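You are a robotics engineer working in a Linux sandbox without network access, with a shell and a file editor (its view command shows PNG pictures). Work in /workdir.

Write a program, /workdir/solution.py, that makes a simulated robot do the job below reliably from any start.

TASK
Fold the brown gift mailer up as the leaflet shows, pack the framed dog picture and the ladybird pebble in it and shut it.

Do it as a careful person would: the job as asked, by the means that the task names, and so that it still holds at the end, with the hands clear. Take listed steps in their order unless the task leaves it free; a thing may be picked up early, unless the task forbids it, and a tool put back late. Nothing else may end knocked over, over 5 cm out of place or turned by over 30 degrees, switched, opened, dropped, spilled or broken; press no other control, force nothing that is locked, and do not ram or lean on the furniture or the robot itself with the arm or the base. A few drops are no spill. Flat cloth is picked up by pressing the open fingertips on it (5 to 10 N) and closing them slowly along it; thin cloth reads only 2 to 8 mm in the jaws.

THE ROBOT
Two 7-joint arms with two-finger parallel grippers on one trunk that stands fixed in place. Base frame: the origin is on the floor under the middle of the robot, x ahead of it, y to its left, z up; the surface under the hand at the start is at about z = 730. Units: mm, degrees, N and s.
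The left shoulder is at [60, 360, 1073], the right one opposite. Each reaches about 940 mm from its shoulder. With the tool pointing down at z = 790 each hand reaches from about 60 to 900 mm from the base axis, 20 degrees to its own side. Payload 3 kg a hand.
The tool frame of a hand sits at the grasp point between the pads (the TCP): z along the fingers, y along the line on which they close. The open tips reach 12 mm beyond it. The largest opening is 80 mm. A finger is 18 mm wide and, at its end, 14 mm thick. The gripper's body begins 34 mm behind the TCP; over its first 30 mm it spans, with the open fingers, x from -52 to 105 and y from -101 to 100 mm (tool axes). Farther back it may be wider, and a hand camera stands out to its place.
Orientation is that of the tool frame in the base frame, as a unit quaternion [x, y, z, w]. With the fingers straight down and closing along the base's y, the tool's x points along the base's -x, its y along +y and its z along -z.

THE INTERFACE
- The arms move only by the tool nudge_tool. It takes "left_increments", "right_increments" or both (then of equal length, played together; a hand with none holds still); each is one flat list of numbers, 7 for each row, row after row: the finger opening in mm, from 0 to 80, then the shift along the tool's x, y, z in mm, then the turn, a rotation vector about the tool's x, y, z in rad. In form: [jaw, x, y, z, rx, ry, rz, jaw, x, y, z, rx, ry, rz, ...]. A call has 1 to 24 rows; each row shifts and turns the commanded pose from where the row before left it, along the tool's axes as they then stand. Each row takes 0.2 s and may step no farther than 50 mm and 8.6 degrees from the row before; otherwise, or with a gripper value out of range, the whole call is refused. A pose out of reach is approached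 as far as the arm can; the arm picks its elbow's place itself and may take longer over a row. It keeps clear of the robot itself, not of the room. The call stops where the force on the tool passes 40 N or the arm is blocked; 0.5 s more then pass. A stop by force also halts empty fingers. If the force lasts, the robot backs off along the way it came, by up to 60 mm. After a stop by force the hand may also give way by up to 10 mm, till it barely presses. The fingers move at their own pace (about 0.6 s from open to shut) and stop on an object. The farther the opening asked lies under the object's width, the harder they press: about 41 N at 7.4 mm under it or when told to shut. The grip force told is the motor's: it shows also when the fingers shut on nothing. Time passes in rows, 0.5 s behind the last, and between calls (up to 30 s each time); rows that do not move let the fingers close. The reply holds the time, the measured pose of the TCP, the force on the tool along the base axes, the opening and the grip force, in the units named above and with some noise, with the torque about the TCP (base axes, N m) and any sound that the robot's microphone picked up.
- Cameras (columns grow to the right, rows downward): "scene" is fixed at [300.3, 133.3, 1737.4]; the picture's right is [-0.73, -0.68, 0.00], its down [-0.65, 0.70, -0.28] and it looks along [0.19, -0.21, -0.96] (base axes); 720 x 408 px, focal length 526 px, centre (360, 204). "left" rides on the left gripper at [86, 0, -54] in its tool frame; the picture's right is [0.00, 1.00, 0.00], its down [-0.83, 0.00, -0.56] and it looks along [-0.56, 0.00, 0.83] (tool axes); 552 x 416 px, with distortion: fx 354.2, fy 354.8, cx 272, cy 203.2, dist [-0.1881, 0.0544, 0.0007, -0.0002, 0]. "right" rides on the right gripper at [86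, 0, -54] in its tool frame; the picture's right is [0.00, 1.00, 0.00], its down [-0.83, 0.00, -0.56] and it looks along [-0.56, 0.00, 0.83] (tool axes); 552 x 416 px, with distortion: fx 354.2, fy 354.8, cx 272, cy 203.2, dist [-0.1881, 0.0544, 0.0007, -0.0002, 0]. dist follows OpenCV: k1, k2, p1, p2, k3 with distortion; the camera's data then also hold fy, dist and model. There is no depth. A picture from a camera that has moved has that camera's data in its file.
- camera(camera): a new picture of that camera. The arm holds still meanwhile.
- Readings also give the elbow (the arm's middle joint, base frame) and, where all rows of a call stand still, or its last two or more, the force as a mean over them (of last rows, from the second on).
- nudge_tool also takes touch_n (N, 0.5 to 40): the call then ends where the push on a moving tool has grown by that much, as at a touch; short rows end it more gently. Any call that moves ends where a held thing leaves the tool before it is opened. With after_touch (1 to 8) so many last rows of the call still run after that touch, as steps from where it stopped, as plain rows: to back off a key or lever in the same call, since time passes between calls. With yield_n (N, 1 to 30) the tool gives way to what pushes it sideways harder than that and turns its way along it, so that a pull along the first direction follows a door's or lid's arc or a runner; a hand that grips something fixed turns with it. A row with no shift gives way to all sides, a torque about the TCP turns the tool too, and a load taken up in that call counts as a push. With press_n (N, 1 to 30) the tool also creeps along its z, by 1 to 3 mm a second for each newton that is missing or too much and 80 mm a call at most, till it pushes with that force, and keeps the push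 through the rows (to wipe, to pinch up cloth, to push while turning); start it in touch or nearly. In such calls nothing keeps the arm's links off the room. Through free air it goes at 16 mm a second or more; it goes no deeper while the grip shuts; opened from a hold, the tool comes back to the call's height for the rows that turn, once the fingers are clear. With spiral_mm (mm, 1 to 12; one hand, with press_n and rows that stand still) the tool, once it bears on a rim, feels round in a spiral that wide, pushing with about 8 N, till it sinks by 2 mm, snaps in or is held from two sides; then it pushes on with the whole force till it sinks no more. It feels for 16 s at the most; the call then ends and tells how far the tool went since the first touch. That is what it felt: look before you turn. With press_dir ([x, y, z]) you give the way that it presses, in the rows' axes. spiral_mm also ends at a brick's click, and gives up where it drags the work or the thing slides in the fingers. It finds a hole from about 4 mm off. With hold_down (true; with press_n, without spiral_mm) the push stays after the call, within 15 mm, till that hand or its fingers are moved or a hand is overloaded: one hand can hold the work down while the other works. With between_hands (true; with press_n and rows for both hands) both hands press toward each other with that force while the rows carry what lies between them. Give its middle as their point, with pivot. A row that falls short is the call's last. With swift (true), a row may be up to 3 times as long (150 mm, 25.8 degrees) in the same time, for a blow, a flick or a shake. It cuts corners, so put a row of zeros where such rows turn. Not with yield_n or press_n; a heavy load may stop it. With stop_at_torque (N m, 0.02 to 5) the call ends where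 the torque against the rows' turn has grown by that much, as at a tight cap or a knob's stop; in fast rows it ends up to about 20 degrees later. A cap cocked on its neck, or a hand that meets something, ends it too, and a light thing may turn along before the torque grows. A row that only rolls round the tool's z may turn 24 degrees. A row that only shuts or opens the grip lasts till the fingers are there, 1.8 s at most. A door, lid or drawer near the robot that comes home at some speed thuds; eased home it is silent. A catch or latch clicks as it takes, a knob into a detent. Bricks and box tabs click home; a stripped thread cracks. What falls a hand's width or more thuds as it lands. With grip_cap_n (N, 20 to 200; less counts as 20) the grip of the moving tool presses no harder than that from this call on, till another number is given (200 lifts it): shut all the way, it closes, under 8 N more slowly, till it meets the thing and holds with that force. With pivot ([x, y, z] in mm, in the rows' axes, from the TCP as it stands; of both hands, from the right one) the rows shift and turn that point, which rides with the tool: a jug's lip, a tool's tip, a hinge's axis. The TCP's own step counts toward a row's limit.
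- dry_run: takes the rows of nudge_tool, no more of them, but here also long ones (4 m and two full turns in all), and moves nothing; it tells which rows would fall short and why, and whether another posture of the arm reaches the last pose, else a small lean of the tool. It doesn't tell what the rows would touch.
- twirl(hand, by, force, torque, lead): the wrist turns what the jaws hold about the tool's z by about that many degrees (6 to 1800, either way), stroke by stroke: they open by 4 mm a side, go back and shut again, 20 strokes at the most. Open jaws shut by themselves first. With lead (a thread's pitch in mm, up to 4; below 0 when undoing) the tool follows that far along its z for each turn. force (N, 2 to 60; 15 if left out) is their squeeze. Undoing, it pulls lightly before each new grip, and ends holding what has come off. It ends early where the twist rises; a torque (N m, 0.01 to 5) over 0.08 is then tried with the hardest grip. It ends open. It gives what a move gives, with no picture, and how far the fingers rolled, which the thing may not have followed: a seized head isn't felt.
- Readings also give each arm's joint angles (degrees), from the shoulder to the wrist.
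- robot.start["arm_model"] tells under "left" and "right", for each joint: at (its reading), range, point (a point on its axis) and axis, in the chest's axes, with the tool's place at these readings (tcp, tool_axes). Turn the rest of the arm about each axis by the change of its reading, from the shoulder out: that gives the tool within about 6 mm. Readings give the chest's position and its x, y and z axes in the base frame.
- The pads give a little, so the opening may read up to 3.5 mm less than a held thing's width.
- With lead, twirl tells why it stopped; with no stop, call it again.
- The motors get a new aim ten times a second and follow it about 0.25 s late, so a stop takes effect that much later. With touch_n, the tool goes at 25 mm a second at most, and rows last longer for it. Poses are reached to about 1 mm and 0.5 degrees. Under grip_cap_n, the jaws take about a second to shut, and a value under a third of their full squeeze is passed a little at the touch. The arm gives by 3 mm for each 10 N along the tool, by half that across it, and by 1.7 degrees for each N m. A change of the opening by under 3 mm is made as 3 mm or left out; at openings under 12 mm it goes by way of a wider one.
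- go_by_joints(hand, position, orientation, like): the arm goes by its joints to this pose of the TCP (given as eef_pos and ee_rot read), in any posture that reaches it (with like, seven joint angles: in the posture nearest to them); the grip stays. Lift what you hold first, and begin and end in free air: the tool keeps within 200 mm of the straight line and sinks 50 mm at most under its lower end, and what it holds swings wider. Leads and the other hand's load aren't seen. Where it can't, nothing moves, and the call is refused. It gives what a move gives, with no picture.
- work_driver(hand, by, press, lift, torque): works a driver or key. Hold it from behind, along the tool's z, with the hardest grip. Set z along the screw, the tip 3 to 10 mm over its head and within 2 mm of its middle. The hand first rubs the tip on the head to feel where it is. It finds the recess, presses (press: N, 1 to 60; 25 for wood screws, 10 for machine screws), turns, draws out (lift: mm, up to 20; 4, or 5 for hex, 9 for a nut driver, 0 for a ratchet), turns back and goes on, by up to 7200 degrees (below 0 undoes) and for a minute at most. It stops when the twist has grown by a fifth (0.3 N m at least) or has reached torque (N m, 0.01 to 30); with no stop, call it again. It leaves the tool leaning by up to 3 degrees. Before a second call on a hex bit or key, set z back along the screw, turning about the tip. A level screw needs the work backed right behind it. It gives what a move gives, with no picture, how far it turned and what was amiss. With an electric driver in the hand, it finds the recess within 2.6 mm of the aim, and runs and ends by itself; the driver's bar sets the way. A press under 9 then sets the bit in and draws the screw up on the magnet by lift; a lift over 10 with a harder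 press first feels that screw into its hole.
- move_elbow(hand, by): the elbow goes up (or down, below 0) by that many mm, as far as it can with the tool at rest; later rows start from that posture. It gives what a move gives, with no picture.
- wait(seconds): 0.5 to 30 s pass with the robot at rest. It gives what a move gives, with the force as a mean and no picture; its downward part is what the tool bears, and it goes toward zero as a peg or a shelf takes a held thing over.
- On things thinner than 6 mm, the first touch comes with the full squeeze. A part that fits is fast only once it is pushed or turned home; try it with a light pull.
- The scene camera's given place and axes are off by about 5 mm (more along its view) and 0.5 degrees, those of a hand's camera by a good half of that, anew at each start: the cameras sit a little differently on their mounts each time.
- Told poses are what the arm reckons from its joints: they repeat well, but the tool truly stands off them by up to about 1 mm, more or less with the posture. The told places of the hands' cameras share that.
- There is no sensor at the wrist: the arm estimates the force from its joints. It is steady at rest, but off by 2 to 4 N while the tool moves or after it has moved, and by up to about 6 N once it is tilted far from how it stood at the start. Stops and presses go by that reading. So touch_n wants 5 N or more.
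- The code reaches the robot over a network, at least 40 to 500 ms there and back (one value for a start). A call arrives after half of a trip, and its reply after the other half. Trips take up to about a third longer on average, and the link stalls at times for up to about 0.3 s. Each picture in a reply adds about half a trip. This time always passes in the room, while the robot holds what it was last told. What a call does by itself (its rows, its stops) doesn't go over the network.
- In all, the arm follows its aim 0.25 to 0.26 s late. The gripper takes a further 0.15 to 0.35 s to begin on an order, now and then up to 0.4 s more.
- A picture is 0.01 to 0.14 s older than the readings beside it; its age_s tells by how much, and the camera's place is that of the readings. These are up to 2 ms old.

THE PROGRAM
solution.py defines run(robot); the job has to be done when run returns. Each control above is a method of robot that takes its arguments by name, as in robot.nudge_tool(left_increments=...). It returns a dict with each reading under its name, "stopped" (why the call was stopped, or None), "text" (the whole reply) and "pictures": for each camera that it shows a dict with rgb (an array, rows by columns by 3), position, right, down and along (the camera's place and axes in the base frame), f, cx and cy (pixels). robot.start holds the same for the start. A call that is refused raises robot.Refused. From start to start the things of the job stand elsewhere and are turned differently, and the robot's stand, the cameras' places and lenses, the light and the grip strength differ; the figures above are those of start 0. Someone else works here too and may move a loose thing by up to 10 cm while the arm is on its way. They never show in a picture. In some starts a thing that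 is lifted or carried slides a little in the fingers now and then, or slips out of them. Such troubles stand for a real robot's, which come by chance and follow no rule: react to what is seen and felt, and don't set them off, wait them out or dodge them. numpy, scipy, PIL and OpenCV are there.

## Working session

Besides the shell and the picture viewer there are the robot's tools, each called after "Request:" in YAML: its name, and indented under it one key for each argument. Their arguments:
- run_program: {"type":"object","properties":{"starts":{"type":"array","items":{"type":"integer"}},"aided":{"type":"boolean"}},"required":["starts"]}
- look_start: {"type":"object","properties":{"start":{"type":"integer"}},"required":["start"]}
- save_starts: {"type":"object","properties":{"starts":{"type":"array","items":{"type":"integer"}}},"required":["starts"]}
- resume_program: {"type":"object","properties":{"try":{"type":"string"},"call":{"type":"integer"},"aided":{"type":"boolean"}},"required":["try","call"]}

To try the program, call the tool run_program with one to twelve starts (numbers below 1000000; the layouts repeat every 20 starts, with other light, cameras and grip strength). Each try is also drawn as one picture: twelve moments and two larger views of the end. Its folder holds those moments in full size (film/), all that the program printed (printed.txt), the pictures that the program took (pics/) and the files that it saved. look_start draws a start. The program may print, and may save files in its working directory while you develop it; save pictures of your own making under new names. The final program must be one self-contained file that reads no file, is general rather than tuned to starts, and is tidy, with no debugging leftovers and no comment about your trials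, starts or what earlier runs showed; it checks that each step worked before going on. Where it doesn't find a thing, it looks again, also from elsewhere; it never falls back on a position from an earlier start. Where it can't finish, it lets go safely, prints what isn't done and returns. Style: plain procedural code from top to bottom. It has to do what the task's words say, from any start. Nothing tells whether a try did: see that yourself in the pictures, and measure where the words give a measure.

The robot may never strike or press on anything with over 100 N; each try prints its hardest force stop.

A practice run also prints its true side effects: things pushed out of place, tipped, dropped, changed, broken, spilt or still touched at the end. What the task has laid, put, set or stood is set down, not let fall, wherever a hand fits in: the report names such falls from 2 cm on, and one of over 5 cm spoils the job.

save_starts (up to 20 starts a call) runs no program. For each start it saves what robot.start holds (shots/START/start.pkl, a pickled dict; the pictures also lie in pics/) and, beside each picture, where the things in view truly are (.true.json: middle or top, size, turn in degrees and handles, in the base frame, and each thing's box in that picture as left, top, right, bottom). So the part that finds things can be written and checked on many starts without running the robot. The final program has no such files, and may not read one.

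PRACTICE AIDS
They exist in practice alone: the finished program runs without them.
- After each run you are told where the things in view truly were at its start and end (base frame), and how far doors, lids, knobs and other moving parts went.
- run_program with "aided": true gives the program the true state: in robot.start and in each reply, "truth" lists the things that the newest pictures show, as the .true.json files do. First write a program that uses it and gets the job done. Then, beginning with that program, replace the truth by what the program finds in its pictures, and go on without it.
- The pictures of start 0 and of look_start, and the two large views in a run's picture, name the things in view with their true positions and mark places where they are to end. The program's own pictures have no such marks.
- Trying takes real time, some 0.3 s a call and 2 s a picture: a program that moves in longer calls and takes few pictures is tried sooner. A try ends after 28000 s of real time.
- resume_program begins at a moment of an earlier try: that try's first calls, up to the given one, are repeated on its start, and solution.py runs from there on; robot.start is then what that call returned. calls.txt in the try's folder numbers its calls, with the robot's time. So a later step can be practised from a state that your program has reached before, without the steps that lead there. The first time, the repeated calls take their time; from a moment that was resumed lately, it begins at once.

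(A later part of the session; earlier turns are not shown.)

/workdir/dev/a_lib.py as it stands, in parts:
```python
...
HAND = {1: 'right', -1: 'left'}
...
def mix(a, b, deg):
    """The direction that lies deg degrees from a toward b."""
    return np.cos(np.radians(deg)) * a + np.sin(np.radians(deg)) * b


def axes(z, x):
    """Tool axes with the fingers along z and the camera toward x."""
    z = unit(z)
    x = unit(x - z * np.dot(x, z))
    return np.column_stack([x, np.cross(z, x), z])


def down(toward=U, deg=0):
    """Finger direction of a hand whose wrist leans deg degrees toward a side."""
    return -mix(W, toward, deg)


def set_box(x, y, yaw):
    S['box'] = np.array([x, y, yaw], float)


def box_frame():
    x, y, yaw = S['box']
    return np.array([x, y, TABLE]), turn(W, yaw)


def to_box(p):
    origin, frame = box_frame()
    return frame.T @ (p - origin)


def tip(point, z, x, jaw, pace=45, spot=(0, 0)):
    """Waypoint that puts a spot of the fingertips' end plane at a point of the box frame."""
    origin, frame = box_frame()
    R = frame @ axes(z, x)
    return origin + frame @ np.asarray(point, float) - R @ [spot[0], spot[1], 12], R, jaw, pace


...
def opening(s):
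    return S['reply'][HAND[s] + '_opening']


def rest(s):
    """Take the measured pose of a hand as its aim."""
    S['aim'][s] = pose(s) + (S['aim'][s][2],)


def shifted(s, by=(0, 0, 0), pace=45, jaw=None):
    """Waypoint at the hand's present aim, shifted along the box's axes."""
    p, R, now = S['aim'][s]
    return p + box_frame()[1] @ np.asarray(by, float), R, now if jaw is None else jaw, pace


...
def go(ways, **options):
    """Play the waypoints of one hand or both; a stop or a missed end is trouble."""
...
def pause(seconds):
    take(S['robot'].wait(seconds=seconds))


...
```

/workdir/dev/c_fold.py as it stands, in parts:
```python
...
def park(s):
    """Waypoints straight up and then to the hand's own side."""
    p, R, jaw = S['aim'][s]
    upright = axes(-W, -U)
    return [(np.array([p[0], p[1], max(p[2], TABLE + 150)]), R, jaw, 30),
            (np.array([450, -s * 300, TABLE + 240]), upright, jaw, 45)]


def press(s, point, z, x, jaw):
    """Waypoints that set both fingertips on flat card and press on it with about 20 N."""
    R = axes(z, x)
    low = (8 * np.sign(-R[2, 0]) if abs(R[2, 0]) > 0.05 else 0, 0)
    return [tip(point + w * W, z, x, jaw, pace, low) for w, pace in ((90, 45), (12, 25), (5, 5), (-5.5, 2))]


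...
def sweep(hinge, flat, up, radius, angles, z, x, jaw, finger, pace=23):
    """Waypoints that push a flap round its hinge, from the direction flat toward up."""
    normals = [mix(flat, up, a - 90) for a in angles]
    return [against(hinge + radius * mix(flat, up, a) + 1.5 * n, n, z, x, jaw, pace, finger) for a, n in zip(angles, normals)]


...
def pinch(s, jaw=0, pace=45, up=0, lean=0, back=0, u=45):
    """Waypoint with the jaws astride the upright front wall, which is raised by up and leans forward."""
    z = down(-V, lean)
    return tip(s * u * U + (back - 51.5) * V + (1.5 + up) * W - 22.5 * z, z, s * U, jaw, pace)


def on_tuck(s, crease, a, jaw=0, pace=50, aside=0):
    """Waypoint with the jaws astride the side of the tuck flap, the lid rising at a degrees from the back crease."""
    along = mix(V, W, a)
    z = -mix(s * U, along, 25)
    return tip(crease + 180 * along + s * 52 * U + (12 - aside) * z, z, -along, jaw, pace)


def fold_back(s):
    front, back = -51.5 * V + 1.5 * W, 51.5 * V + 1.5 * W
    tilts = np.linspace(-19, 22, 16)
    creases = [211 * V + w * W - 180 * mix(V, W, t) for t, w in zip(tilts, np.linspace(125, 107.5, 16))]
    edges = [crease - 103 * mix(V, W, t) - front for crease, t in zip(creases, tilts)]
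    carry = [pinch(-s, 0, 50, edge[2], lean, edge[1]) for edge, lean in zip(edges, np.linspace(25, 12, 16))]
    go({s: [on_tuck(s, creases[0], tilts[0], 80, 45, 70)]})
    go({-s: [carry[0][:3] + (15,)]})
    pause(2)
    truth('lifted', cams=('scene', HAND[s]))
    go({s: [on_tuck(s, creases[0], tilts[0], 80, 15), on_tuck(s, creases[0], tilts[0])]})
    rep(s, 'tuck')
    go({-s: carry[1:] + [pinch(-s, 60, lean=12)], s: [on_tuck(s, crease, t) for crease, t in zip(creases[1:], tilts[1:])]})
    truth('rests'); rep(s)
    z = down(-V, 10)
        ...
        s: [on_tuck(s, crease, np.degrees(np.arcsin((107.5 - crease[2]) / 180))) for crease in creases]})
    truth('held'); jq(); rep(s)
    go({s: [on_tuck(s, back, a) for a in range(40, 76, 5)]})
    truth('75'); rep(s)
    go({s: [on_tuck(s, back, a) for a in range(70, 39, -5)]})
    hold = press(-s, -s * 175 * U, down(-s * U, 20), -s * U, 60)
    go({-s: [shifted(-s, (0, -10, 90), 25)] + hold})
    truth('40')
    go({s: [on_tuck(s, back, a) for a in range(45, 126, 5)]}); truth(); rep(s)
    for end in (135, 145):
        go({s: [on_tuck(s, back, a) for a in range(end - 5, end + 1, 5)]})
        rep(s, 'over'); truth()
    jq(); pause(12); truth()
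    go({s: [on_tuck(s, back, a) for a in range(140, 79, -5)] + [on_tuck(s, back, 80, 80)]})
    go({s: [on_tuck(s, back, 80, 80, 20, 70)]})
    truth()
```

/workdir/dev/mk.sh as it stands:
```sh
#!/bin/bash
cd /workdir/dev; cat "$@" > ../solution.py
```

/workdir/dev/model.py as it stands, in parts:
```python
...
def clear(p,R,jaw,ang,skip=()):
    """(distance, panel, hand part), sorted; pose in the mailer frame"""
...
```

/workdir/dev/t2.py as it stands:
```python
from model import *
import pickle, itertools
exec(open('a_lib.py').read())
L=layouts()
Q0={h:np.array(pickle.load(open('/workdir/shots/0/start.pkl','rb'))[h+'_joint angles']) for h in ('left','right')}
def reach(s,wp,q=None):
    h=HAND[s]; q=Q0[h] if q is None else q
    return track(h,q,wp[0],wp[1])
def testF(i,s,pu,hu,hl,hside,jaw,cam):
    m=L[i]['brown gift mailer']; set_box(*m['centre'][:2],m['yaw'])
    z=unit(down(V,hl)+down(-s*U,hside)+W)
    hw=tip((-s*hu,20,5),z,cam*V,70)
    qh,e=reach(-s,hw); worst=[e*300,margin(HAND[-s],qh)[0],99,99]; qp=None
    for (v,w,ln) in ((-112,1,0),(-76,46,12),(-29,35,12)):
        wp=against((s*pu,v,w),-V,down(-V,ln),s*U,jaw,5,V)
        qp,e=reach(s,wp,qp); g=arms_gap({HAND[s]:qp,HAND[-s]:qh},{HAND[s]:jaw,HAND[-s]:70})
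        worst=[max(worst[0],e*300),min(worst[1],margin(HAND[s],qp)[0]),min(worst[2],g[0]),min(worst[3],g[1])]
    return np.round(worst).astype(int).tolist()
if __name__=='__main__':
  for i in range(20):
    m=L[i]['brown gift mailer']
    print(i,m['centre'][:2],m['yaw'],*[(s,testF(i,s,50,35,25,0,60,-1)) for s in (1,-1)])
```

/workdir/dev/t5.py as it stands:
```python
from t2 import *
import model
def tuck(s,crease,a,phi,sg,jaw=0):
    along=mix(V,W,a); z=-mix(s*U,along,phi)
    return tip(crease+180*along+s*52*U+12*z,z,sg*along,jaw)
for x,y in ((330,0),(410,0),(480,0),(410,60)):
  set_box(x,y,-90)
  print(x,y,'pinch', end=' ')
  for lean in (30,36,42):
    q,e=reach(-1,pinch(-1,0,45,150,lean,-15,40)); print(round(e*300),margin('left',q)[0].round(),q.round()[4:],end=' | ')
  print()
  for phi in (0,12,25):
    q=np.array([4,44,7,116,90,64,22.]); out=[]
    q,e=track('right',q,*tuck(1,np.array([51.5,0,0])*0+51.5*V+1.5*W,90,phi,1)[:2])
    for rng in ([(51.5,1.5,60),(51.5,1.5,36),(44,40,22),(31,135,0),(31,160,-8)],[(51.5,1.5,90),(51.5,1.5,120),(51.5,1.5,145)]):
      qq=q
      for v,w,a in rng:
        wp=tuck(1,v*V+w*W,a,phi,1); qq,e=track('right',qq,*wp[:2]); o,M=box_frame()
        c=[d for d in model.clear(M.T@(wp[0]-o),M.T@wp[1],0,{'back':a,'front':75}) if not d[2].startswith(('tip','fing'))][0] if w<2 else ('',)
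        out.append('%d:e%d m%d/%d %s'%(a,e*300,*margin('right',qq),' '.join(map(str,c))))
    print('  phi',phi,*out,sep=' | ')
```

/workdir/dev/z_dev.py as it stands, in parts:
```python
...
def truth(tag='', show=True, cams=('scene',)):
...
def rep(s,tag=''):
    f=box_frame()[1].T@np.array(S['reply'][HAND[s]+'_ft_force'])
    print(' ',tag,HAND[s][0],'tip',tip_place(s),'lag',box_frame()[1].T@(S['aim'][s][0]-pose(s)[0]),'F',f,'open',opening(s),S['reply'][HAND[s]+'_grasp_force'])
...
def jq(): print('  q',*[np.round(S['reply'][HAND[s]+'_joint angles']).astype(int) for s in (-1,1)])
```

```bash
cd /workdir/dev; sed -i "2a exec(open('c_fold.py').read())" t5.py; python3 t5.py
```

```text
330 0 pinch 0 8.0 [-44.  22.  16.] | 0 9.0 [-55.  24.  29.] | 0 10.0 [-64.  29.  40.] | 
  phi | 0 | 60:e0 m36/4 -12.1 wingR block | 36:e0 m49/7 -12.1 wingR block | 22:e0 m34/7  | 0:e0 m10/7  | -8:e0 m2/7  | 90:e0 m21/4 -12.1 wingR block | 120:e0 m10/4 -12.1 wingR block | 145:e0 m9/4 -12.1 wingR block
  phi | 12 | 60:e0 m38/4 -2.2 wingR block | 36:e0 m42/7 -2.2 wingR block | 22:e0 m27/7  | 0:e0 m4/7  | -8:e29 m4/7  | 90:e0 m19/4 -2.2 wingR block | 120:e0 m5/4 -2.2 wingR block | 145:e0 m3/4 -2.2 wingR block
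  phi | 25 | 60:e0 m40/4 12.1 wingR block | 36:e0 m34/7 12.1 wingR block | 22:e0 m20/7  | 0:e0 m1/7  | -8:e34 m1/7  | 90:e0 m19/4 12.1 wingR block | 120:e0 m4/4 12.1 wingR block | 145:e0 m0/4 12.1 wingR block
410 0 pinch 0 16.0 [-62.  21.  19.] | 0 16.0 [-74.  25.  32.] | 0 17.0 [-83.  30.  43.] | 
  phi | 0 | 60:e0 m50/4 -12.1 wingR block | 36:e0 m41/7 -12.1 wingR block | 22:e0 m25/7  | 0:e0 m2/7  | -8:e28 m2/7  | 90:e0 m33/4 -12.1 wingR block | 120:e0 m21/4 -12.1 wingR block | 145:e0 m19/4 -12.1 wingR block
  phi | 12 | 60:e0 m52/4 -2.2 wingR block | 36:e0 m34/7 -2.2 wingR block | 22:e0 m18/7  | 0:e29 m3/7  | -8:e60 m3/7  | 90:e0 m32/4 -2.2 wingR block | 120:e0 m17/4 -2.2 wingR block | 145:e0 m13/4 -2.2 wingR block
  phi | 25 | 60:e0 m51/7 12.1 wingR block | 36:e0 m26/7 12.1 wingR block | 22:e0 m11/7  | 0:e35 m0/7  | -8:e67 m0/7  | 90:e0 m31/4 12.1 wingR block | 120:e0 m15/4 12.1 wingR block | 145:e0 m8/4 12.1 wingR block
480 0 pinch 0 24.0 [-69.  21.  16.] | 0 24.0 [-82.  24.  30.] | 0 24.0 [-92.  29.  41.] | 
  phi | 0 | 60:e0 m57/2 -12.1 wingR block | 36:e0 m33/7 -12.1 wingR block | 22:e0 m17/7  | 0:e29 m2/7  | -8:e59 m2/7  | 90:e0 m45/4 -12.1 wingR block | 120:e0 m32/4 -12.1 wingR block | 145:e0 m28/4 -12.1 wingR block
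  phi | 12 | 60:e0 m53/7 -2.2 wingR block | 36:e0 m26/7 -2.2 wingR block | 22:e0 m10/7  | 0:e59 m2/7  | -8:e89 m2/7  | 90:e0 m44/4 -2.2 wingR block | 120:e0 m27/4 -2.2 wingR block | 145:e0 m22/4 -2.2 wingR block
  phi | 25 | 60:e0 m45/7 12.1 wingR block | 36:e0 m18/7 12.1 wingR block | 22:e0 m2/7  | 0:e83 m2/7  | -8:e114 m2/7  | 90:e0 m43/4 12.1 wingR block | 120:e0 m25/4 12.1 wingR block | 145:e0 m17/4 12.1 wingR block
410 60 pinch 0 7.0 [-61.  13.  13.] | 0 8.0 [-77.  15.  31.] | 0 8.0 [-89.  21.  45.] | 
  phi | 0 | 60:e0 m54/4 -12.1 wingR block | 36:e0 m41/7 -12.1 wingR block | 22:e0 m25/7  | 0:e0 m2/7  | -8:e25 m2/7  | 90:e0 m37/4 -12.1 wingR block | 120:e0 m25/4 -12.1 wingR block | 145:e0 m23/4 -12.1 wingR block
  phi | 12 | 60:e0 m56/4 -2.2 wingR block | 36:e0 m32/7 -2.2 wingR block | 22:e0 m17/7  | 0:e29 m2/7  | -8:e58 m2/7  | 90:e0 m36/4 -2.2 wingR block | 120:e0 m22/4 -2.2 wingR block | 145:e0 m18/4 -2.2 wingR block
  phi | 25 | 60:e0 m49/7 12.1 wingR block | 36:e0 m24/7 12.1 wingR block | 22:e0 m9/7  | 0:e56 m2/7  | -8:e84 m2/7  | 90:e0 m37/4 12.1 wingR block | 120:e0 m21/4 12.1 wingR block | 145:e0 m9/5 12.1 wingR block
```

```bash
cd /workdir/dev; sed -i 's/z, -along, jaw, pace)/z, along, jaw, pace)/; s/np.linspace(125, 107.5, 16)/np.linspace(142, 107.5, 16)/' c_fold.py
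cat > r1.py <<'E'
def test(robot):
    set_box(410,0,-90)
    if opening(-1)<50:
        go({-1:[pinch(-1,50,u=40),pinch(-1,50,20,90,u=40)]+park(-1)[1:]})
    go({1:[pinch(1,60,45,90,8),pinch(1,60,15,0,8),pinch(1,0,15,0,8)]})
    rep(1,'pinch')
    fold_back(-1)
E
./mk.sh a_lib.py c_fold.py z_dev.py r1.py; python3 fake.py 13 410 0 -90;python3 fake.py 13 350 0 -90;python3 fake.py 13 480 0 -90
```

```text
TROUBLE the left hand fell short ['test:308', 'fold_back:243']
calls 2 {'left': array([ 34.,  73., -52.,  88.,  88., 144., 103.]), 'right': array([ 36.,  23.,   4., 146., -54.,   8.,   3.])}
TROUBLE the left hand fell short ['test:308', 'fold_back:243']
calls 2 {'left': array([ 34.,  73., -52.,  88.,  88., 144., 103.]), 'right': array([ 36.,  23.,   4., 146., -54.,   8.,   3.])}
TROUBLE the left hand fell short ['test:308', 'fold_back:243']
calls 2 {'left': array([ 34.,  73., -52.,  88.,  88., 144., 103.]), 'right': array([ 36.,  23.,   4., 146., -54.,   8.,   3.])}call 2 ['run:294', 'test:308', 'fold_back:243'] {'left ik': (-191, 22, '')}
call 2 ['run:294', 'test:308', 'fold_back:243'] {'left ik': (-191, 22, '')}
call 2 ['run:294', 'test:308', 'fold_back:243'] {'left ik': (-191, 22, '')}
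```

```bash
cd /workdir/dev; python3 - <<'E'
s=open('c_fold.py').read()
s=s.replace("go({s: [on_tuck(s, creases[0], tilts[0], 80, 45, 70)]})","go({s: [tip(s * 190 * U + 150 * V + 190 * W, -s * U, W, 80), on_tuck(s, creases[0], tilts[0], 80, 45, 70)]})")
open('c_fold.py','w').write(s)
E
./mk.sh a_lib.py c_fold.py z_dev.py r1.py; for x in 410 350 480; do sed -i "s/set_box(4[0-9]0,0,-90)/set_box($x,0,-90)/;s/set_box(350,0,-90)/set_box($x,0,-90)/" ../solution.py; python3 fake.py 13 2>&1; done; ./mk.sh a_lib.py c_fold.py z_dev.py r1.py
```

```text
call 3 ['run:294', 'test:308', 'fold_back:243'] {'left ik': (-111, 5, ''), 'left joint': (0, 2, 7)}
TROUBLE the left hand fell short ['test:308', 'fold_back:243']
calls 3 {'left': array([ 12.,  54., -13.,  97.,  84., 111., 119.]), 'right': array([ 36.,  23.,   4., 146., -54.,   8.,   3.])}
call 3 ['run:294', 'test:308', 'fold_back:243'] {'left ik': (-103, 5, ''), 'left joint': (6, 2, 7)}
TROUBLE the left hand fell short ['test:308', 'fold_back:243']
calls 3 {'left': array([ 25.,  52., -27., 108.,  89., 119., 113.]), 'right': array([ 35.,  21.,   9., 150., -68.,   9.,  21.])}
call 3 ['run:294', 'test:308', 'fold_back:243'] {'left ik': (-180, 5, '')}
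TROUBLE the left hand fell short ['test:308', 'fold_back:243']
calls 3 {'left': array([  9.,  58., -12.,  90.,  85., 108., 112.]), 'right': array([ 32.,  26.,   4., 139., -41.,  10., -15.])}
```

```bash
cd /workdir/dev; python3 - <<'E'
s=open('c_fold.py').read()
s=s.replace('''    along = mix(V, W, a)
    z = -mix(s * U, along, 25)
    return tip(crease + 180 * along + s * 52 * U + (12 - aside) * z, z, along, jaw, pace)
''','''    along = mix(V, W, min(a, 105))
    z = -mix(s * U, along, 30)
    ahead = mix(V, W, min(a, 105) + 90) * (jaw / 2 if a > 105 else 0)
    return tip(crease + 180 * mix(V, W, a) + ahead + s * 52 * U + (12 - aside) * z, z, -along, jaw, pace)
''')
s=s.replace("tip(s * 190 * U + 150 * V + 190 * W, -s * U, W, 80), ","")
s=s.replace("for a in range(45, 126, 5)]})","for a in range(45, 106, 5)] + [on_tuck(s, back, a, 30) for a in range(110, 126, 5)]})")
s=s.replace("on_tuck(s, back, a) for a in range(end - 5","on_tuck(s, back, a, 30) for a in range(end - 5")
s=s.replace("[on_tuck(s, back, a) for a in range(140, 79, -5)]","[on_tuck(s, back, a, 30) for a in range(140, 79, -5)]")
s=s.replace("np.linspace(142, 107.5, 16)","np.linspace(146, 107.5, 16)")
open('c_fold.py','w').write(s)
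E
cat > r1.py <<'E'
def test(robot):
    set_box(410,0,-90)
    s=-1
    if opening(-1)>50: go({s:[pinch(s,44,up=80,u=40),pinch(s,0,u=40)]})
    pinch.__defaults__=(0,45,0,0,0,40)
    fold_back(1)
E
./mk.sh a_lib.py c_fold.py z_dev.py r1.py; for x in 410 350 480; do sed -i "s/set_box(4[0-9]0,0,-90)/set_box($x,0,-90)/;s/set_box(350,0,-90)/set_box($x,0,-90)/" ../solution.py; python3 fake.py 13 2>&1; done; ./mk.sh a_lib.py c_fold.py z_dev.py r1.py
cat > t5.py <<'E'
from t2 import *
exec(open('c_fold.py').read())
import model
set_box(410,0,-90); o,M=box_frame()
for a,j in ((36,0),(75,0),(105,0),(120,30),(135,30),(145,30),(150,30)):
    wp=on_tuck(1,51.5*V+1.5*W,a,j)
    print(a,model.clear(M.T@(wp[0]-o),M.T@wp[1],j,{'back':a,'front':75})[:5])
wp=press(-1,-175*U,down(-U,20),-U,60)[-2]
for a in (90,110,130,145): print(a,[c for c in model.clear(M.T@(wp[0]-o),M.T@wp[1],60,{'back':a,'front':75}) if 'inner' not in c[1]][:4])
E
python3 t5.py
```

```text
  q [ 44  31  -7 139 -47   3  85] [  4  49  10  95  64  79 -84]
  q [-22  37  26 148 -67  -5 -24] [  13   10   25  162  134   52 -193]
calls 16 {'left': array([-22.,  37.,  26., 148., -67.,  -5., -24.]), 'right': array([   0.,    8.,   13.,  138.,   77.,   60., -129.])}
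call 13 ['run:295', 'test:308', 'fold_back:268'] {'right joint': (5, 2, 4)}
call 14 ['run:295', 'test:308', 'fold_back:268'] {'right joint': (5, 2, 4)}
call 15 ['run:295', 'test:308', 'fold_back:271'] {'right joint': (5, 1, 4)}
  q [ 45  28  -6 143 -69   4 109] [  6  41   8 109  68  77 -90]
  q [ -38   44   39  148 -112    6   14] [  21    6   26  169  144   55 -195]
calls 16 {'left': array([ -38.,   44.,   39.,  148., -112.,    6.,   14.]), 'right': array([   5.,   -0.,   11.,  148.,   81.,   60., -132.])}
call 2 ['run:295', 'test:308', 'fold_back:244'] {'right ik': (-5, 13, ''), 'right joint': (6, 13, 2)}
  q [ 39  34  -5 132 -29   6  64] [  2  60  13  75  58  82 -75]
  q [-28  42  35 141 -42   4 -49] [   3   16   28  153  123   47 -189]
calls 16 {'left': array([-28.,  42.,  35., 141., -42.,   4., -49.]), 'right': array([  -6.,   18.,   19.,  125.,   71.,   59., -124.])}
36 [(-1.5, 'tuck', 'tip+'), (-1.5, 'tuck', 'tip-'), (2.5, 'tuck', 'fing+'), (2.5, 'tuck', 'fing-'), (6.0, 'tuck', 'fing+')]
75 [(-1.5, 'tuck', 'tip+'), (-1.5, 'tuck', 'tip-'), (2.5, 'tuck', 'fing+'), (2.5, 'tuck', 'fing-'), (6.0, 'tuck', 'fing+')]
105 [(-1.5, 'tuck', 'tip+'), (-1.5, 'tuck', 'tip-'), (2.5, 'tuck', 'fing+'), (2.5, 'tuck', 'fing-'), (6.0, 'tuck', 'fing+')]
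120 [(-3.4, 'tuck', 'tip-'), (1.9, 'tuck', 'fing-'), (5.6, 'lid', 'tip-'), (6.1, 'tuck', 'fing-'), (12.5, 'tuck', 'body')]
135 [(-4.9, 'tuck', 'tip-'), (0.9, 'tuck', 'fing-'), (3.5, 'lid', 'tip-'), (5.2, 'tuck', 'fing-'), (11.6, 'lid', 'fing-')]
145 [(-5.5, 'tuck', 'tip-'), (0.2, 'tuck', 'fing-'), (1.5, 'lid', 'tip-'), (4.2, 'tuck', 'fing-'), (9.5, 'lid', 'fing-')]
150 [(-5.9, 'tuck', 'tip-'), (-0.1, 'tuck', 'fing-'), (0.8, 'lid', 'tip-'), (3.8, 'tuck', 'fing-'), (8.2, 'lid', 'fing-')]
90 [(4.7, 'table', ''), (12.2, 'topL', 'tip+'), (12.2, 'topL', 'tip-'), (17.9, 'outerL', 'tip+')]
110 [(4.7, 'table', ''), (12.2, 'topL', 'tip+'), (12.2, 'topL', 'tip-'), (17.9, 'outerL', 'tip+')]
130 [(4.7, 'table', ''), (12.2, 'topL', 'tip+'), (12.2, 'topL', 'tip-'), (14.5, 'wingL', 'block')]
145 [(4.7, 'table', ''), (12.2, 'topL', 'tip+'), (12.2, 'topL', 'tip-'), (17.9, 'outerL', 'tip+')]
```

Request:
resume_program:
  try: "016_start13"
  call: 16
  aided: true

```text
start 13: the program ran to its end; ended at 108 s after 28 calls; force stops 0; side effects: gift box left inner is still touched; picture: runs/028_start13/film.png
truly, at the start (base frame, mm): brown gift mailer middle [452.0, -41.0, 731.0], turned -94.0 degrees; framed dog picture middle [523.0, -290.0, 738.0], turned -141.0 degrees; brown gift mailer inside top [456.0, -41.0, 733.0], turned -94.0 degrees; ladybird pebble middle [536.0, 242.0, 740.0], turned -96.0 degrees; brown gift mailer right inner wall middle [438.0, -218.0, 731.0], turned to -0.0 degrees (shut 90.0, open 0.0); brown gift mailer left lid wing middle [619.0, 40.0, 731.0], turned to 0.0 degrees (shut 90.0, open 0.0); brown gift mailer right wall top middle [441.0, -187.0, 731.0], turned to -0.0 degrees (shut 90.0, open 0.0); brown gift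 mailer left back ear middle [539.0, 55.0, 731.0], turned to 0.0 degrees (shut 90.0, open 0.0); brown gift mailer right outer wall middle [443.0, -154.0, 731.0], turned to -0.0 degrees (shut 90.0, open 0.0); brown gift mailer right back ear middle [523.0, -149.0, 731.0], turned to 0.0 degrees (shut 90.0, open 0.0); brown gift mailer left inner wall middle [465.0, 136.0, 731.0], turned to -0.0 degrees (shut 90.0, open 0.0); brown gift mailer left wall top middle [463.0, 104.0, 731.0], turned to -0.0 degrees (shut 90.0, open 0.0); brown gift mailer left outer wall middle [460.0, 72.0, 731.0], turned to -0.0 degrees (shut 90.0, open 0.0); brown gift mailer right lid wing middle [605.0, -146.0, 731.0], turned to 0.0 degrees (shut 90.0, open 0.0); brown gift mailer right front ear middle [365.0, -137.0, 731.0], turned to -0.0 degrees (shut 90.0, open 0.0); mailer leaflet middle [871.0, 3.0, 863.0], turned -89.0 degrees
truly, at the end (base frame, mm): brown gift mailer middle [408.0, 0.0, 732.0], turned -90.0 degrees; brown gift mailer inside top [412.0, 0.0, 733.0], turned -90.0 degrees; ladybird pebble middle [536.0, 242.0, 740.0], turned -96.0 degrees; brown gift mailer left inner wall middle [408.0, 178.0, 731.0], turned to 0.7 degrees (shut 90.0, open 0.0); brown gift mailer left wall top middle [408.0, 146.0, 731.0], turned to -0.5 degrees (shut 90.0, open 0.0); brown gift mailer left outer wall middle [408.0, 113.0, 732.0], turned to -0.2 degrees (shut 90.0, open 0.0); brown gift mailer left back ear middle [465.0, 102.0, 759.0], turned to -1.1 degrees (shut 90.0, open 0.0); brown gift mailer left front ear middle [349.0, 102.0, 759.0], turned to 0.0 degrees (shut 90.0, open 0.0); brown gift mailer right lid wing middle [473.0, -94.0, 840.0], turned to 0.1 degrees (shut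 90.0, open 0.0); brown gift mailer tuck flap middle [480.0, -1.0, 915.0], turned to -0.5 degrees (shut 90.0, open 0.0); brown gift mailer left lid wing middle [473.0, 93.0, 840.0], turned to 0.0 degrees (shut 90.0, open 0.0); brown gift mailer lid middle [473.0, 0.0, 840.0], turned to 4.7 degrees (shut 90.0, open 0.0); brown gift mailer back wall middle [464.0, 0.0, 761.0], turned to 80.5 degrees (shut 90.0, open 0.0); brown gift mailer front wall middle [349.0, 0.0, 760.0], turned to 74.7 degrees (shut 90.0, open 0.0); brown gift mailer right back ear middle [464.0, -103.0, 759.0], turned to -1.1 degrees (shut 90.0, open 0.0); brown gift mailer right outer wall middle [408.0, -113.0, 732.0], turned to 0.2 degrees (shut 90.0, open 0.0)
truly, parts that move: brown gift mailer right inner wall turns from 90 (shut) to 0 (open) degrees: -0 at the start, -0 to -0 on the way, -0 at the end; brown gift mailer left lid wing turns from 90 (shut) to 0 (open) degrees: 0 at the start, 0 to 0 on the way, 0 at the end; brown gift mailer right wall top turns from 90 (shut) to 0 (open) degrees: -0 at the start, -0.1 to -0 on the way, -0.1 at the end; brown gift mailer left back ear turns from 90 (shut) to 0 (open) degrees: 0 at the start, -5.1 to 0.1 on the way, -1.1 at the end; brown gift mailer right outer wall turns from 90 (shut) to 0 (open) degrees: -0 at the start, -0 to 0.3 on the way, 0.2 at the end; brown gift mailer right back ear turns from 90 (shut) to 0 (open) degrees: 0 at the start, -2.1 to 0.1 on the way, -1.1 at the end; brown gift mailer left inner wall turns from 90 (shut) to 0 (open) degrees: -0 at the start, -0 to 1.1 on the way, 0.7 at the end; brown gift mailer left wall top turns from 90 (shut) to 0 (open) degrees: -0 at the start, -0.7 to 0.6 on the way, -0.5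 at the end
  lifted T ([403.0, 1.0, 953.0], -90.0, 17) front=49
  tuck r tip [ 42.  205.  148.7] lag [-0.4  0.3 -0.8] F [-1.4  0.8  2.1] open 2.8 30.1
  rests T ([406.0, -2.0, 750.0], -89.0, 21) back=2 front=75
   r tip [ 42.  204.6 106.2] lag [-0.4  0.8 -0.9] F [-0.9 -0.7  1.3] open 2.6 30.5
  held T ([410.0, -1.0, 731.0], -90.0, 0) back=30 front=75 lid=10 tuckflap=-4
  q [ 55  30 -13 143 -15   1  59] [  2  49  12  96  62  78 -84]
   r tip [ 42.3 191.2 105. ] lag [-0.7  1.  -1. ] F [-0.2 -1.8  1.1] open 2.8 29.7
  75 T ([410.0, -1.0, 732.0], -90.0, 0) back=71 front=75 lid=8 tuckflap=-3
   r tip [ 43.1  94.9 170. ] lag [-1.5  1.7 -0.3] F [ 0.2 -1.1 -4.4] open 2.8 30.5
  40 T ([408.0, 0.0, 733.0], -90.0, 0) back=38 front=75 Louter=-2 lid=2
   T ([408.0, 0.0, 732.0], -90.0, 0) back=122 front=75 lid=7
   r tip [ 43.9 -65.7 139.6] lag [-2.3  1.1 -0.3] F [ 0.9 -0.2 -0.6] open 29.8 0.3
  over r tip [ 43.6 -89.5 119.1] lag [-2.   0.8 -0. ] F [ 0.7 -0.3 -0.3] open 29.8 0.1
   T ([408.0, 0.0, 732.0], -90.0, 0) back=133 front=75 lid=7
  over r tip [  43.1 -109.2   95.1] lag [-1.5  0.4 -0. ] F [-0.7 -1.  -0.5] open 30.4 2.0
   T ([408.0, 0.0, 732.0], -90.0, 0) back=137 front=75 Lbackear=-2 lid=16
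  q [-21  34  29 152 -44  -6 -43] [  11   10   27  162  134   52 -194]
   T ([408.0, 0.0, 732.0], -90.0, 0) back=138 front=75 Lbackear=-5 lid=15
   T ([408.0, 0.0, 732.0], -90.0, 0) back=80 front=75 lid=5
```

```bash
cd /workdir/dev; tail -3 ../runs/028_start13/calls.txt; cat > d_side.py <<'E'
def hold_side(s):
    """Waypoints that press the flat side panel onto the table."""
    return press(s, s * 175 * U, down(s * U, 20), s * U, 60)


def round_ear(s, end, folds, z, x, finger, height, pace=14):
    """Waypoints at which the shut fingers push an ear of the front (end -1) or back (end 1) wall round its crease."""
    way = []
    for fold in folds:
        wall = 78 + 11 * np.cos(np.radians(fold))
        up, inward = mix(end * V, W, wall), mix(end * V, W, wall + 90)
        way += sweep(s * 80 * U + end * 51.5 * V + 1.5 * W + height * up, s * U, inward, 36, [fold], z, x, 0, finger, pace)
    return way


def above(waypoint, by, pace=45):
    """A waypoint shifted along the box's axes."""
    return (waypoint[0] + box_frame()[1] @ np.asarray(by, float), waypoint[1], waypoint[2], pace)


def fold_ears(s):
    way = round_ear(s, -1, range(-40, 161, 20), -W, -V, -s * U, 24)
    go({-s: hold_side(-s), s: [above(way[0], 90 * W), above(way[0], 30 * W)]})
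    go({s: way})
    truth('front ear', cams=('scene', HAND[s])); rep(s)
    pause(3)
    go({s: [shifted(s, (0, 18, 8), 10), shifted(s, (0, 18, 70), 25), shifted(s, (s * 80, 0, 110))]})
    truth(cams=('scene', HAND[s]))
    way = round_ear(s, 1, range(-30, 101, 13), down(s * U, 70), W, -V, 33)
    go({s: [above(way[0], (s * 70, -60, 60)), above(way[0], (s * 45, 0, 5), 30)] + way})
    truth('back ear 1', cams=('scene', HAND[s])); rep(s)
    pause(3)
    go({s: [shifted(s, (s * 80, 0, 10), 20), shifted(s, (s * 110, -30, 90))]})
    truth(cams=('scene', HAND[s]))
    way = round_ear(s, 1, range(40, 161, 15), down(-V, 18), -V, -s * U, 28)
    go({s: [above(way[0], (s * 60, -40, 90)), above(way[0], (s * 30, -10, 5), 30)] + way})
    truth('back ear 2', cams=('scene', HAND[s])); rep(s)
    pause(3)
    go({s: [shifted(s, (0, -22, 12), 10), shifted(s, (0, -35, 70), 25), shifted(s, (s * 90, -45, 120))]})
    truth(cams=('scene', HAND[s]))


E
cat > t5.py <<'E'
from t2 import *
exec(open('c_fold.py').read()); exec(open('d_side.py').read())
import model
set_box(410,0,-90); o,M=box_frame()
def show(tag,wp,ang):
    c=model.clear(M.T@(wp[0]-o),M.T@wp[1],wp[2],ang); seen={}
    for d,k,p in c: seen.setdefault(k,(d,p))
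    print(tag,to_box(wp[0]+12*wp[1][:,2]).round(),[(k,)+v for k,v in seen.items() if v[0]<12])
for f in (-40,0,40,80,120,160):
    show(f,round_ear(1,-1,[f],-W,-V,-U,24)[0],{'back':80,'lid':5,'front':78+11*np.cos(np.radians(f)),'fearR':max(f,0)})
for f in (-30,0,30,60,100):
    show(f,round_ear(1,1,[f],down(U,70),W,-V,33)[0],{'front':78,'lid':5,'back':78+11*np.cos(np.radians(f)),'fearR':85,'bearR':max(f,0)})
for f in (40,70,100,130,160):
    show(f,round_ear(1,1,[f],down(-V,18),-V,-U,28)[0],{'front':78,'lid':5,'back':78+11*np.cos(np.radians(f)),'fearR':85,'bearR':max(f,0)})
E
python3 t5.py
```

```text
42 106.0 s nudge_tool
43 107.5 s nudge_tool
44 107.6 s camera
-40 [107. -85.  24.] [('front', 11.2, 'body')]
0 [123. -61.  25.] [('fearR', -3.1, 'fing+'), ('front', 10.5, 'body')]
40 [123. -39.  27.] [('fearR', -4.2, 'fing+'), ('front', 11.9, 'body')]
80 [102. -27.  31.] [('fearR', -5.9, 'fing+')]
120 [ 77. -20.  34.] [('fearR', -2.2, 'fing+')]
160 [ 61. -40.  29.] [('fearR', 0.8, 'tip+'), ('front', 11.3, 'tip+')]
-30 [109.  86.  38.] [('table', 8.0, ''), ('bearR', 8.5, 'fing-')]
0 [116.  68.  34.] [('bearR', -0.2, 'tip-'), ('innerR', 2.4, 'block'), ('table', 4.3, '')]
30 [114.  50.  29.] [('innerR', -2.6, 'block'), ('table', -0.7, ''), ('bearR', 1.0, 'tip-')]
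60 [102.  39.  30.] [('innerR', -1.4, 'block'), ('table', 0.5, ''), ('bearR', 1.1, 'tip-'), ('wingR', 7.2, 'camera')]
100 [78. 27. 35.] [('bearR', -2.1, 'tip+'), ('innerR', 1.9, 'block'), ('topR', 1.9, 'block'), ('table', 4.9, ''), ('outerR', 5.7, 'block'), ('wingR', 9.1, 'body')]
40 [123.  39.  33.] [('wingR', -12.5, 'block'), ('bearR', -3.4, 'fing+'), ('lid', 6.9, 'body')]
70 [108.  30.  36.] [('bearR', -2.2, 'fing+'), ('wingR', -0.4, 'block')]
100 [89. 19. 36.] [('bearR', -0.2, 'fing+')]
130 [72. 26. 35.] [('bearR', 0.5, 'tip+'), ('front', 8.5, 'camera'), ('fearR', 11.0, 'camera')]
160 [61. 42. 30.] [('front', -0.8, 'camera'), ('bearR', 0.5, 'tip+'), ('fearR', 3.9, 'camera'), ('lid', 11.4, 'block'), ('wingR', 11.4, 'block'), ('back', 11.5, 'tip+')]
```

```bash
cd /workdir/dev; python3 - <<'E'
s=open('d_side.py').read()
s=s.replace("down(s * U, 70), W, -V, 33)","down(s * U, 63), W, -V, 37)")
s=s.replace("way = round_ear(s, 1, range(40, 161, 15), down(-V, 18), -V, -s * U, 28)","way = [round_ear(s, 1, [fold], down(-V, np.interp(fold, [45, 100], [32, 13])), -V, -s * U, 30)[0] for fold in range(40, 161, 12)]")
open('d_side.py','w').write(s)
s=open('t5.py').read()
s=s.replace("down(U,70),W,-V,33","down(U,63),W,-V,37").replace("down(-V,18),-V,-U,28","down(-V,np.interp(f,[45,100],[32,13])),-V,-U,30")
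open('t5.py','w').write(s)
E
python3 t5.py | tail -10
cat > r1.py <<'E'
def test(robot):
    set_box(408,0,-90)
    go({1:[tip((230,30,230),-W,-V,0)]})
    go({-1:[shifted(-1,(0,0,90),25)]})
    fold_ears(1)
    go({-1:[shifted(-1,(0,0,90),25),tip((-230,0,200),-W,-V,0)]})
    fold_ears(-1)
E
./mk.sh a_lib.py c_fold.py d_side.py z_dev.py r1.py; python3 fake.py 13 2>&1
```

```text
-30 [108.  86.  43.] [('bearR', 10.0, 'fing-')]
0 [116.  68.  38.] [('bearR', -0.2, 'tip-'), ('wingR', 11.2, 'camera')]
30 [116.  50.  32.] [('bearR', -0.1, 'tip-'), ('wingR', 6.6, 'camera'), ('innerR', 8.3, 'block'), ('table', 11.1, '')]
60 [103.  39.  35.] [('bearR', -0.1, 'tip-'), ('wingR', 4.1, 'camera'), ('innerR', 10.7, 'block')]
100 [79. 28. 39.] [('bearR', -1.1, 'tip+'), ('wingR', 0.7, 'body')]
40 [123.  38.  37.] [('bearR', -4.9, 'tip+'), ('wingR', -0.1, 'block')]
70 [108.  30.  39.] [('bearR', -2.1, 'tip+'), ('wingR', 5.7, 'block'), ('front', 11.4, 'camera')]
100 [89. 19. 38.] [('bearR', -0.2, 'tip+')]
130 [72. 27. 37.] [('bearR', -0.5, 'tip+')]
160 [61. 42. 33.] [('bearR', -0.6, 'tip+'), ('wingR', 5.0, 'block'), ('lid', 5.1, 'block'), ('front', 9.7, 'camera'), ('back', 11.7, 'tip+')]
call 9 ['run:337', 'test:349', 'fold_ears:311'] {'right joint': (0, 15, 6)}
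call 13 ['run:337', 'test:351', 'fold_ears:298'] {'right joint': (1, 6, 1)}
call 19 ['run:337', 'test:351', 'fold_ears:311'] {'left joint': (0, 19, 6)}

calls 21 {'left': array([ 152.,   15., -112.,  162.,   22.,   15.,   19.]), 'right': array([ 160.,  -36., -135.,  151.,   49.,   -8., -120.])}
```

```bash
cd /workdir/dev; python3 - <<'E'
s=open('d_side.py').read()
s=s.replace("go({s: [above(way[0], (s * 60, -40, 90)), above(way[0], (s * 30, -10, 5), 30)] + way})","go({s: [tip((s * 190, 20, 80), -W, -V, 0), above(way[0], (s * 30, 0, 5), 30)] + way})")
s=s.replace("[32, 13]","[29, 13]").replace("rep(s)\n","rep(s); jq()\n")
s=s.replace("go({s: [shifted(s, (0, -22, 12), 10), shifted(s, (0, -35, 70), 25), shifted(s, (s * 90, -45, 120))]})","go({s: [shifted(s, (0, -22, 12), 10), shifted(s, (0, -35, 70), 25), tip((s * 190, -10, 150), -W, -V, 0)]})")
open('d_side.py','w').write(s)
E
./mk.sh a_lib.py c_fold.py d_side.py z_dev.py r1.py; python3 fake.py 13 2>&1
```

```text
call 9 ['run:337', 'test:349', 'fold_ears:311'] {'right joint': (3, 17, 6)}
call 19 ['run:337', 'test:351', 'fold_ears:311'] {'left joint': (4, 17, 6)}
  q [  25   26    7  145   92   14 -150] [ 23  22  16 147 -27  13  64]
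  q [  25   26    7  145   92   14 -150] [ -2  32  20 139  99  51  10]
  q [  25   26    7  145   92   14 -150] [ 43  26  -9 140 -42   5  77]
  q [ 21  22  18 147 -30  13  66] [  36   26   -4  145   94   19 -150]
  q [ -5  32  23 139  98  49  10] [  36   26   -4  145   94   19 -150]
  q [ 46  26 -12 141 -38   4  74] [  36   26   -4  145   94   19 -150]
calls 21 {'left': array([ 31.,  -8.,  -4., 160.,  -1.,  28.,  27.]), 'right': array([  36.,   26.,   -4.,  145.,   94.,   19., -150.])}
```

Request:
resume_program:
  try: "028_start13"
  call: 44
  aided: true

```text
start 13: the program ran to its end; ended at 117 s after 4 calls; force stops 1, the hardest at 44 N; side effects: gift box left inner is still touched; picture: runs/029_start13/film.png
truly, at the start (base frame, mm): brown gift mailer middle [452.0, -41.0, 731.0], turned -94.0 degrees; framed dog picture middle [523.0, -290.0, 738.0], turned -141.0 degrees; brown gift mailer inside top [456.0, -41.0, 733.0], turned -94.0 degrees; ladybird pebble middle [536.0, 242.0, 740.0], turned -96.0 degrees; brown gift mailer right inner wall middle [438.0, -218.0, 731.0], turned to -0.0 degrees (shut 90.0, open 0.0); brown gift mailer left lid wing middle [619.0, 40.0, 731.0], turned to 0.0 degrees (shut 90.0, open 0.0); brown gift mailer right wall top middle [441.0, -187.0, 731.0], turned to -0.0 degrees (shut 90.0, open 0.0); brown gift mailer left back ear middle [539.0, 55.0, 731.0], turned to 0.0 degrees (shut 90.0, open 0.0); brown gift mailer right outer wall middle [443.0, -154.0, 731.0], turned to -0.0 degrees (shut 90.0, open 0.0); brown gift mailer right back ear middle [523.0, -149.0, 731.0], turned to 0.0 degrees (shut 90.0, open 0.0); brown gift mailer left inner wall middle [465.0, 136.0,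 731.0], turned to -0.0 degrees (shut 90.0, open 0.0); brown gift mailer left wall top middle [463.0, 104.0, 731.0], turned to -0.0 degrees (shut 90.0, open 0.0); brown gift mailer left outer wall middle [460.0, 72.0, 731.0], turned to -0.0 degrees (shut 90.0, open 0.0); brown gift mailer right lid wing middle [605.0, -146.0, 731.0], turned to 0.0 degrees (shut 90.0, open 0.0); brown gift mailer right front ear middle [365.0, -137.0, 731.0], turned to -0.0 degrees (shut 90.0, open 0.0); mailer leaflet middle [871.0, 3.0, 863.0], turned -89.0 degrees
truly, at the end (base frame, mm): brown gift mailer middle [408.0, 0.0, 732.0], turned -90.0 degrees; framed dog picture middle [523.0, -290.0, 738.0], turned -141.0 degrees; brown gift mailer inside top [412.0, 0.0, 733.0], turned -90.0 degrees; ladybird pebble middle [536.0, 242.0, 740.0], turned -96.0 degrees; brown gift mailer left inner wall middle [407.0, 178.0, 731.0], turned to 0.5 degrees (shut 90.0, open 0.0); brown gift mailer left wall top middle [408.0, 146.0, 732.0], turned to -0.5 degrees (shut 90.0, open 0.0); brown gift mailer right front ear middle [349.0, -102.0, 759.0], turned to 0.0 degrees (shut 90.0, open 0.0); brown gift mailer left outer wall middle [408.0, 113.0, 732.0], turned to 0.0 degrees (shut 90.0, open 0.0); brown gift mailer left back ear middle [464.0, 103.0, 759.0], turned to -1.1 degrees (shut 90.0, open 0.0); brown gift mailer left front ear middle [349.0, 103.0, 759.0], turned to 0.0 degrees (shut 90.0, open 0.0); brown gift mailer right outer wall middle [408.0, -113.0, 732.0], turned to 0.2 degrees (shut 90.0, open 0.0); brown gift mailer right wall top middle [408.0, -146.0, 732.0], turned to 0.0 degrees (shut 90.0, open 0.0); brown gift mailer front wall middle [349.0, 0.0, 760.0],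 turned to 74.7 degrees (shut 90.0, open 0.0); brown gift mailer right inner wall middle [408.0, -178.0, 732.0], turned to -0.0 degrees (shut 90.0, open 0.0); brown gift mailer left lid wing middle [474.0, 94.0, 840.0], turned to 0.0 degrees (shut 90.0, open 0.0); brown gift mailer right back ear middle [465.0, -102.0, 759.0], turned to -1.1 degrees (shut 90.0, open 0.0)
truly, parts that move: brown gift mailer right inner wall turns from 90 (shut) to 0 (open) degrees: -0 at the start, -0 to -0 on the way, -0 at the end; brown gift mailer left lid wing turns from 90 (shut) to 0 (open) degrees: 0 at the start, 0 to 0 on the way, 0 at the end; brown gift mailer right wall top turns from 90 (shut) to 0 (open) degrees: -0 at the start, -0 to -0 on the way, 0 at the end; brown gift mailer left back ear turns from 90 (shut) to 0 (open) degrees: 0 at the start, -5.1 to 0.1 on the way, -1.1 at the end; brown gift mailer right outer wall turns from 90 (shut) to 0 (open) degrees: -0 at the start, -0 to 0.2 on the way, 0.2 at the end; brown gift mailer right back ear turns from 90 (shut) to 0 (open) degrees: 0 at the start, -1.1 to 0.1 on the way, -1.1 at the end; brown gift mailer left inner wall turns from 90 (shut) to 0 (open) degrees: -0 at the start, -0 to 1.1 on the way, 0.5 at the end; brown gift mailer left wall top turns from 90 (shut) to 0 (open) degrees: -0 at the start, -0.7 to 0.6 on the way, -0.5 at the end
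TROUBLE stopped in row 12 (left hand): the force on the tool passed its limit at 44 N (the readings are from after the stop); the commanded pose is now the measured one ['test:349', 'fold_ears:298']
[]
   r tip [105.6 -83.8  52.7] lag [0. 0. 0.] F [-1.7 -0.7 -1.1] open 0.0 21.4
[-4.6, 15.3, 38.2, 157.8, -44.7, 13.7, 76.4]
   l tip [-168.    -0.5    6.2] lag [0. 0. 0.] F [3.8 3.2 3.3] open 60.1 0.0
[-21.2, 33.8, 28.4, 153.0, -44.7, -6.3, -42.9]
   T ([408.0, 0.0, 732.0], -90.0, 0) front=75
```

```bash
cd /workdir/dev; python3 - <<'E'
s=open('d_side.py').read()
s=s.replace("""    go({-s: hold_side(-s), s: [above(way[0], 90 * W), above(way[0], 30 * W)]})
    go({s: way})
""","""    hold = hold_side(-s)
    go({-s: hold[:2], s: [above(way[0], 90 * W), above(way[0], 30 * W)]})
    rest(s); rest(-s)
    go({-s: hold[2:]}); rep(-s)
    go({s: way})
""")
open('d_side.py','w').write(s)
E
./mk.sh a_lib.py c_fold.py d_side.py z_dev.py r1.py
```

```text
(no output)
```

Request:
resume_program:
  try: "028_start13"
  call: 44
  aided: true

```text
start 13: the program ran to its end; ended at 121 s after 6 calls; force stops 1, the hardest at 40 N; side effects: gift box right front ear is still touched; gift box left inner is still touched; picture: runs/030_start13/film.png
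truly, at the start (base frame, mm): brown gift mailer middle [452.0, -41.0, 731.0], turned -94.0 degrees; framed dog picture middle [523.0, -290.0, 738.0], turned -141.0 degrees; brown gift mailer inside top [456.0, -41.0, 733.0], turned -94.0 degrees; ladybird pebble middle [536.0, 242.0, 740.0], turned -96.0 degrees; brown gift mailer right inner wall middle [438.0, -218.0, 731.0], turned to -0.0 degrees (shut 90.0, open 0.0); brown gift mailer left lid wing middle [619.0, 40.0, 731.0], turned to 0.0 degrees (shut 90.0, open 0.0); brown gift mailer right wall top middle [441.0, -187.0, 731.0], turned to -0.0 degrees (shut 90.0, open 0.0); brown gift mailer left back ear middle [539.0, 55.0, 731.0], turned to 0.0 degrees (shut 90.0, open 0.0); brown gift mailer right outer wall middle [443.0, -154.0, 731.0], turned to -0.0 degrees (shut 90.0, open 0.0); brown gift mailer right back ear middle [523.0, -149.0, 731.0], turned to 0.0 degrees (shut 90.0, open 0.0); brown gift mailer left inner wall middle [465.0, 136.0, 731.0], turned to -0.0 degrees (shut 90.0, open 0.0); brown gift mailer left wall top middle [463.0, 104.0, 731.0], turned to -0.0 degrees (shut 90.0, open 0.0); brown gift mailer left outer wall middle [460.0, 72.0, 731.0], turned to -0.0 degrees (shut 90.0, open 0.0); brown gift mailer right lid wing middle [605.0, -146.0, 731.0], turned to 0.0 degrees (shut 90.0, open 0.0); brown gift mailer right front ear middle [365.0, -137.0, 731.0], turned to -0.0 degrees (shut 90.0, open 0.0); mailer leaflet middle [871.0, 3.0, 863.0], turned -89.0 degrees
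truly, at the end (base frame, mm): brown gift mailer middle [429.0, 21.0, 731.0], turned -84.0 degrees; framed dog picture middle [523.0, -290.0, 738.0], turned -141.0 degrees; brown gift mailer inside top [433.0, 21.0, 733.0], turned -84.0 degrees; ladybird pebble middle [536.0, 242.0, 740.0], turned -96.0 degrees; brown gift mailer left wall top middle [415.0, 166.0, 732.0], turned to -0.5 degrees (shut 90.0, open 0.0); brown gift mailer left inner wall middle [411.0, 198.0, 731.0], turned to 0.5 degrees (shut 90.0, open 0.0); brown gift mailer right front ear middle [396.0, -82.0, 761.0], turned to 33.8 degrees (shut 90.0, open 0.0); brown gift mailer left outer wall middle [418.0, 133.0, 732.0], turned to 0.0 degrees (shut 90.0, open 0.0); brown gift mailer right outer wall middle [441.0, -92.0, 732.0], turned to 0.0 degrees (shut 90.0, open 0.0); brown gift mailer right wall top middle [444.0, -124.0, 732.0], turned to 0.1 degrees (shut 90.0, open 0.0); brown gift mailer left front ear middle [363.0, 117.0, 759.0], turned to -0.2 degrees (shut 90.0, open 0.0); brown gift mailer left back ear middle [477.0, 129.0, 759.0], turned to -1.1 degrees (shut 90.0, open 0.0); brown gift mailer right inner wall middle [448.0, -156.0, 732.0], turned to 0.9 degrees (shut 90.0, open 0.0); brown gift mailer right back ear middle [498.0, -75.0, 759.0], turned to -1.1 degrees (shut 90.0, open 0.0); brown gift mailer front wall middle [373.0, 15.0, 760.0], turned to 80.1 degrees (shut 90.0, open 0.0); brown gift mailer left lid wing middle [491.0, 121.0, 839.0], turned to 0.0 degrees (shut 90.0, open 0.0)
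truly, parts that move: brown gift mailer right inner wall turns from 90 (shut) to 0 (open) degrees: -0 at the start, -0 to 0.9 on the way, 0.9 at the end; brown gift mailer left lid wing turns from 90 (shut) to 0 (open) degrees: 0 at the start, 0 to 0 on the way, 0 at the end; brown gift mailer right wall top turns from 90 (shut) to 0 (open) degrees: -0 at the start, -0 to 0.1 on the way, 0.1 at the end; brown gift mailer left back ear turns from 90 (shut) to 0 (open) degrees: 0 at the start, -1.1 to 0 on the way, -1.1 at the end; brown gift mailer right outer wall turns from 90 (shut) to 0 (open) degrees: -0 at the start, -0 to 0.2 on the way, 0 at the end; brown gift mailer right back ear turns from 90 (shut) to 0 (open) degrees: 0 at the start, -1.1 to 0 on the way, -1.1 at the end; brown gift mailer left inner wall turns from 90 (shut) to 0 (open) degrees: -0 at the start, -0 to 0.7 on the way, 0.5 at the end; brown gift mailer left wall top turns from 90 (shut) to 0 (open) degrees: -0 at the start, -0.8 to -0 on the way, -0.5 at the end
   l tip [-167.6    0.1    6. ] lag [ 0.1 -0.1 -8.8] F [ 1.4 -1.1 25.4] open 60.1 0.0
TROUBLE stopped in row 13 (left hand): the force on the tool passed its limit at 40 N (the readings are from after the stop); the commanded pose is now the measured one ['test:352', 'fold_ears:302']
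[]
   r tip [104.8 -18.5  35.5] lag [0. 0. 0.] F [-0.7 -2.7  0.3] open 0.0 21.4
[-4.2, 23.7, 32.5, 148.0, -47.4, 16.3, 73.1]
   l tip [-172.     1.3    6.7] lag [0. 0. 0.] F [0.3 0.4 1.3] open 60.2 0.0
[-21.3, 33.5, 28.2, 153.1, -44.2, -6.2, -42.5]
   T ([429.0, 21.0, 732.0], -84.0, 0) front=80 Rfrontear=34
```

```bash
cd /workdir/runs/030_start13; ls film; cat calls.txt | tail -7; python3 -c "
from PIL import Image
import glob
f=sorted(glob.glob('film/*.png'))[-6:]
c=Image.new('RGB',(1500,760))
for i,n in enumerate(f):
    a=Image.open(n); w,h=a.size; c.paste(a.crop((int(w*.25),int(h*.25),int(w*.72),int(h*.88))).resize((500,380),Image.LANCZOS),(500*(i%3),380*(i//3)))
c.save('/workdir/tmp/a.png')
"
```

```text
00_107s.png
01_107s.png
02_108s.png
03_108s.png
04_108s.png
05_116s.png
06_116s.png
07_121s.png
08_121s.png
09_121s.png
10_121s.png
11_121s.png
44 107.6 s camera
45 111.8 s nudge_tool
46 113.2 s nudge_tool
47 115.6 s nudge_tool
48 117.7 s nudge_tool
49 120.9 s nudge_tool
50 121.1 s camera
```

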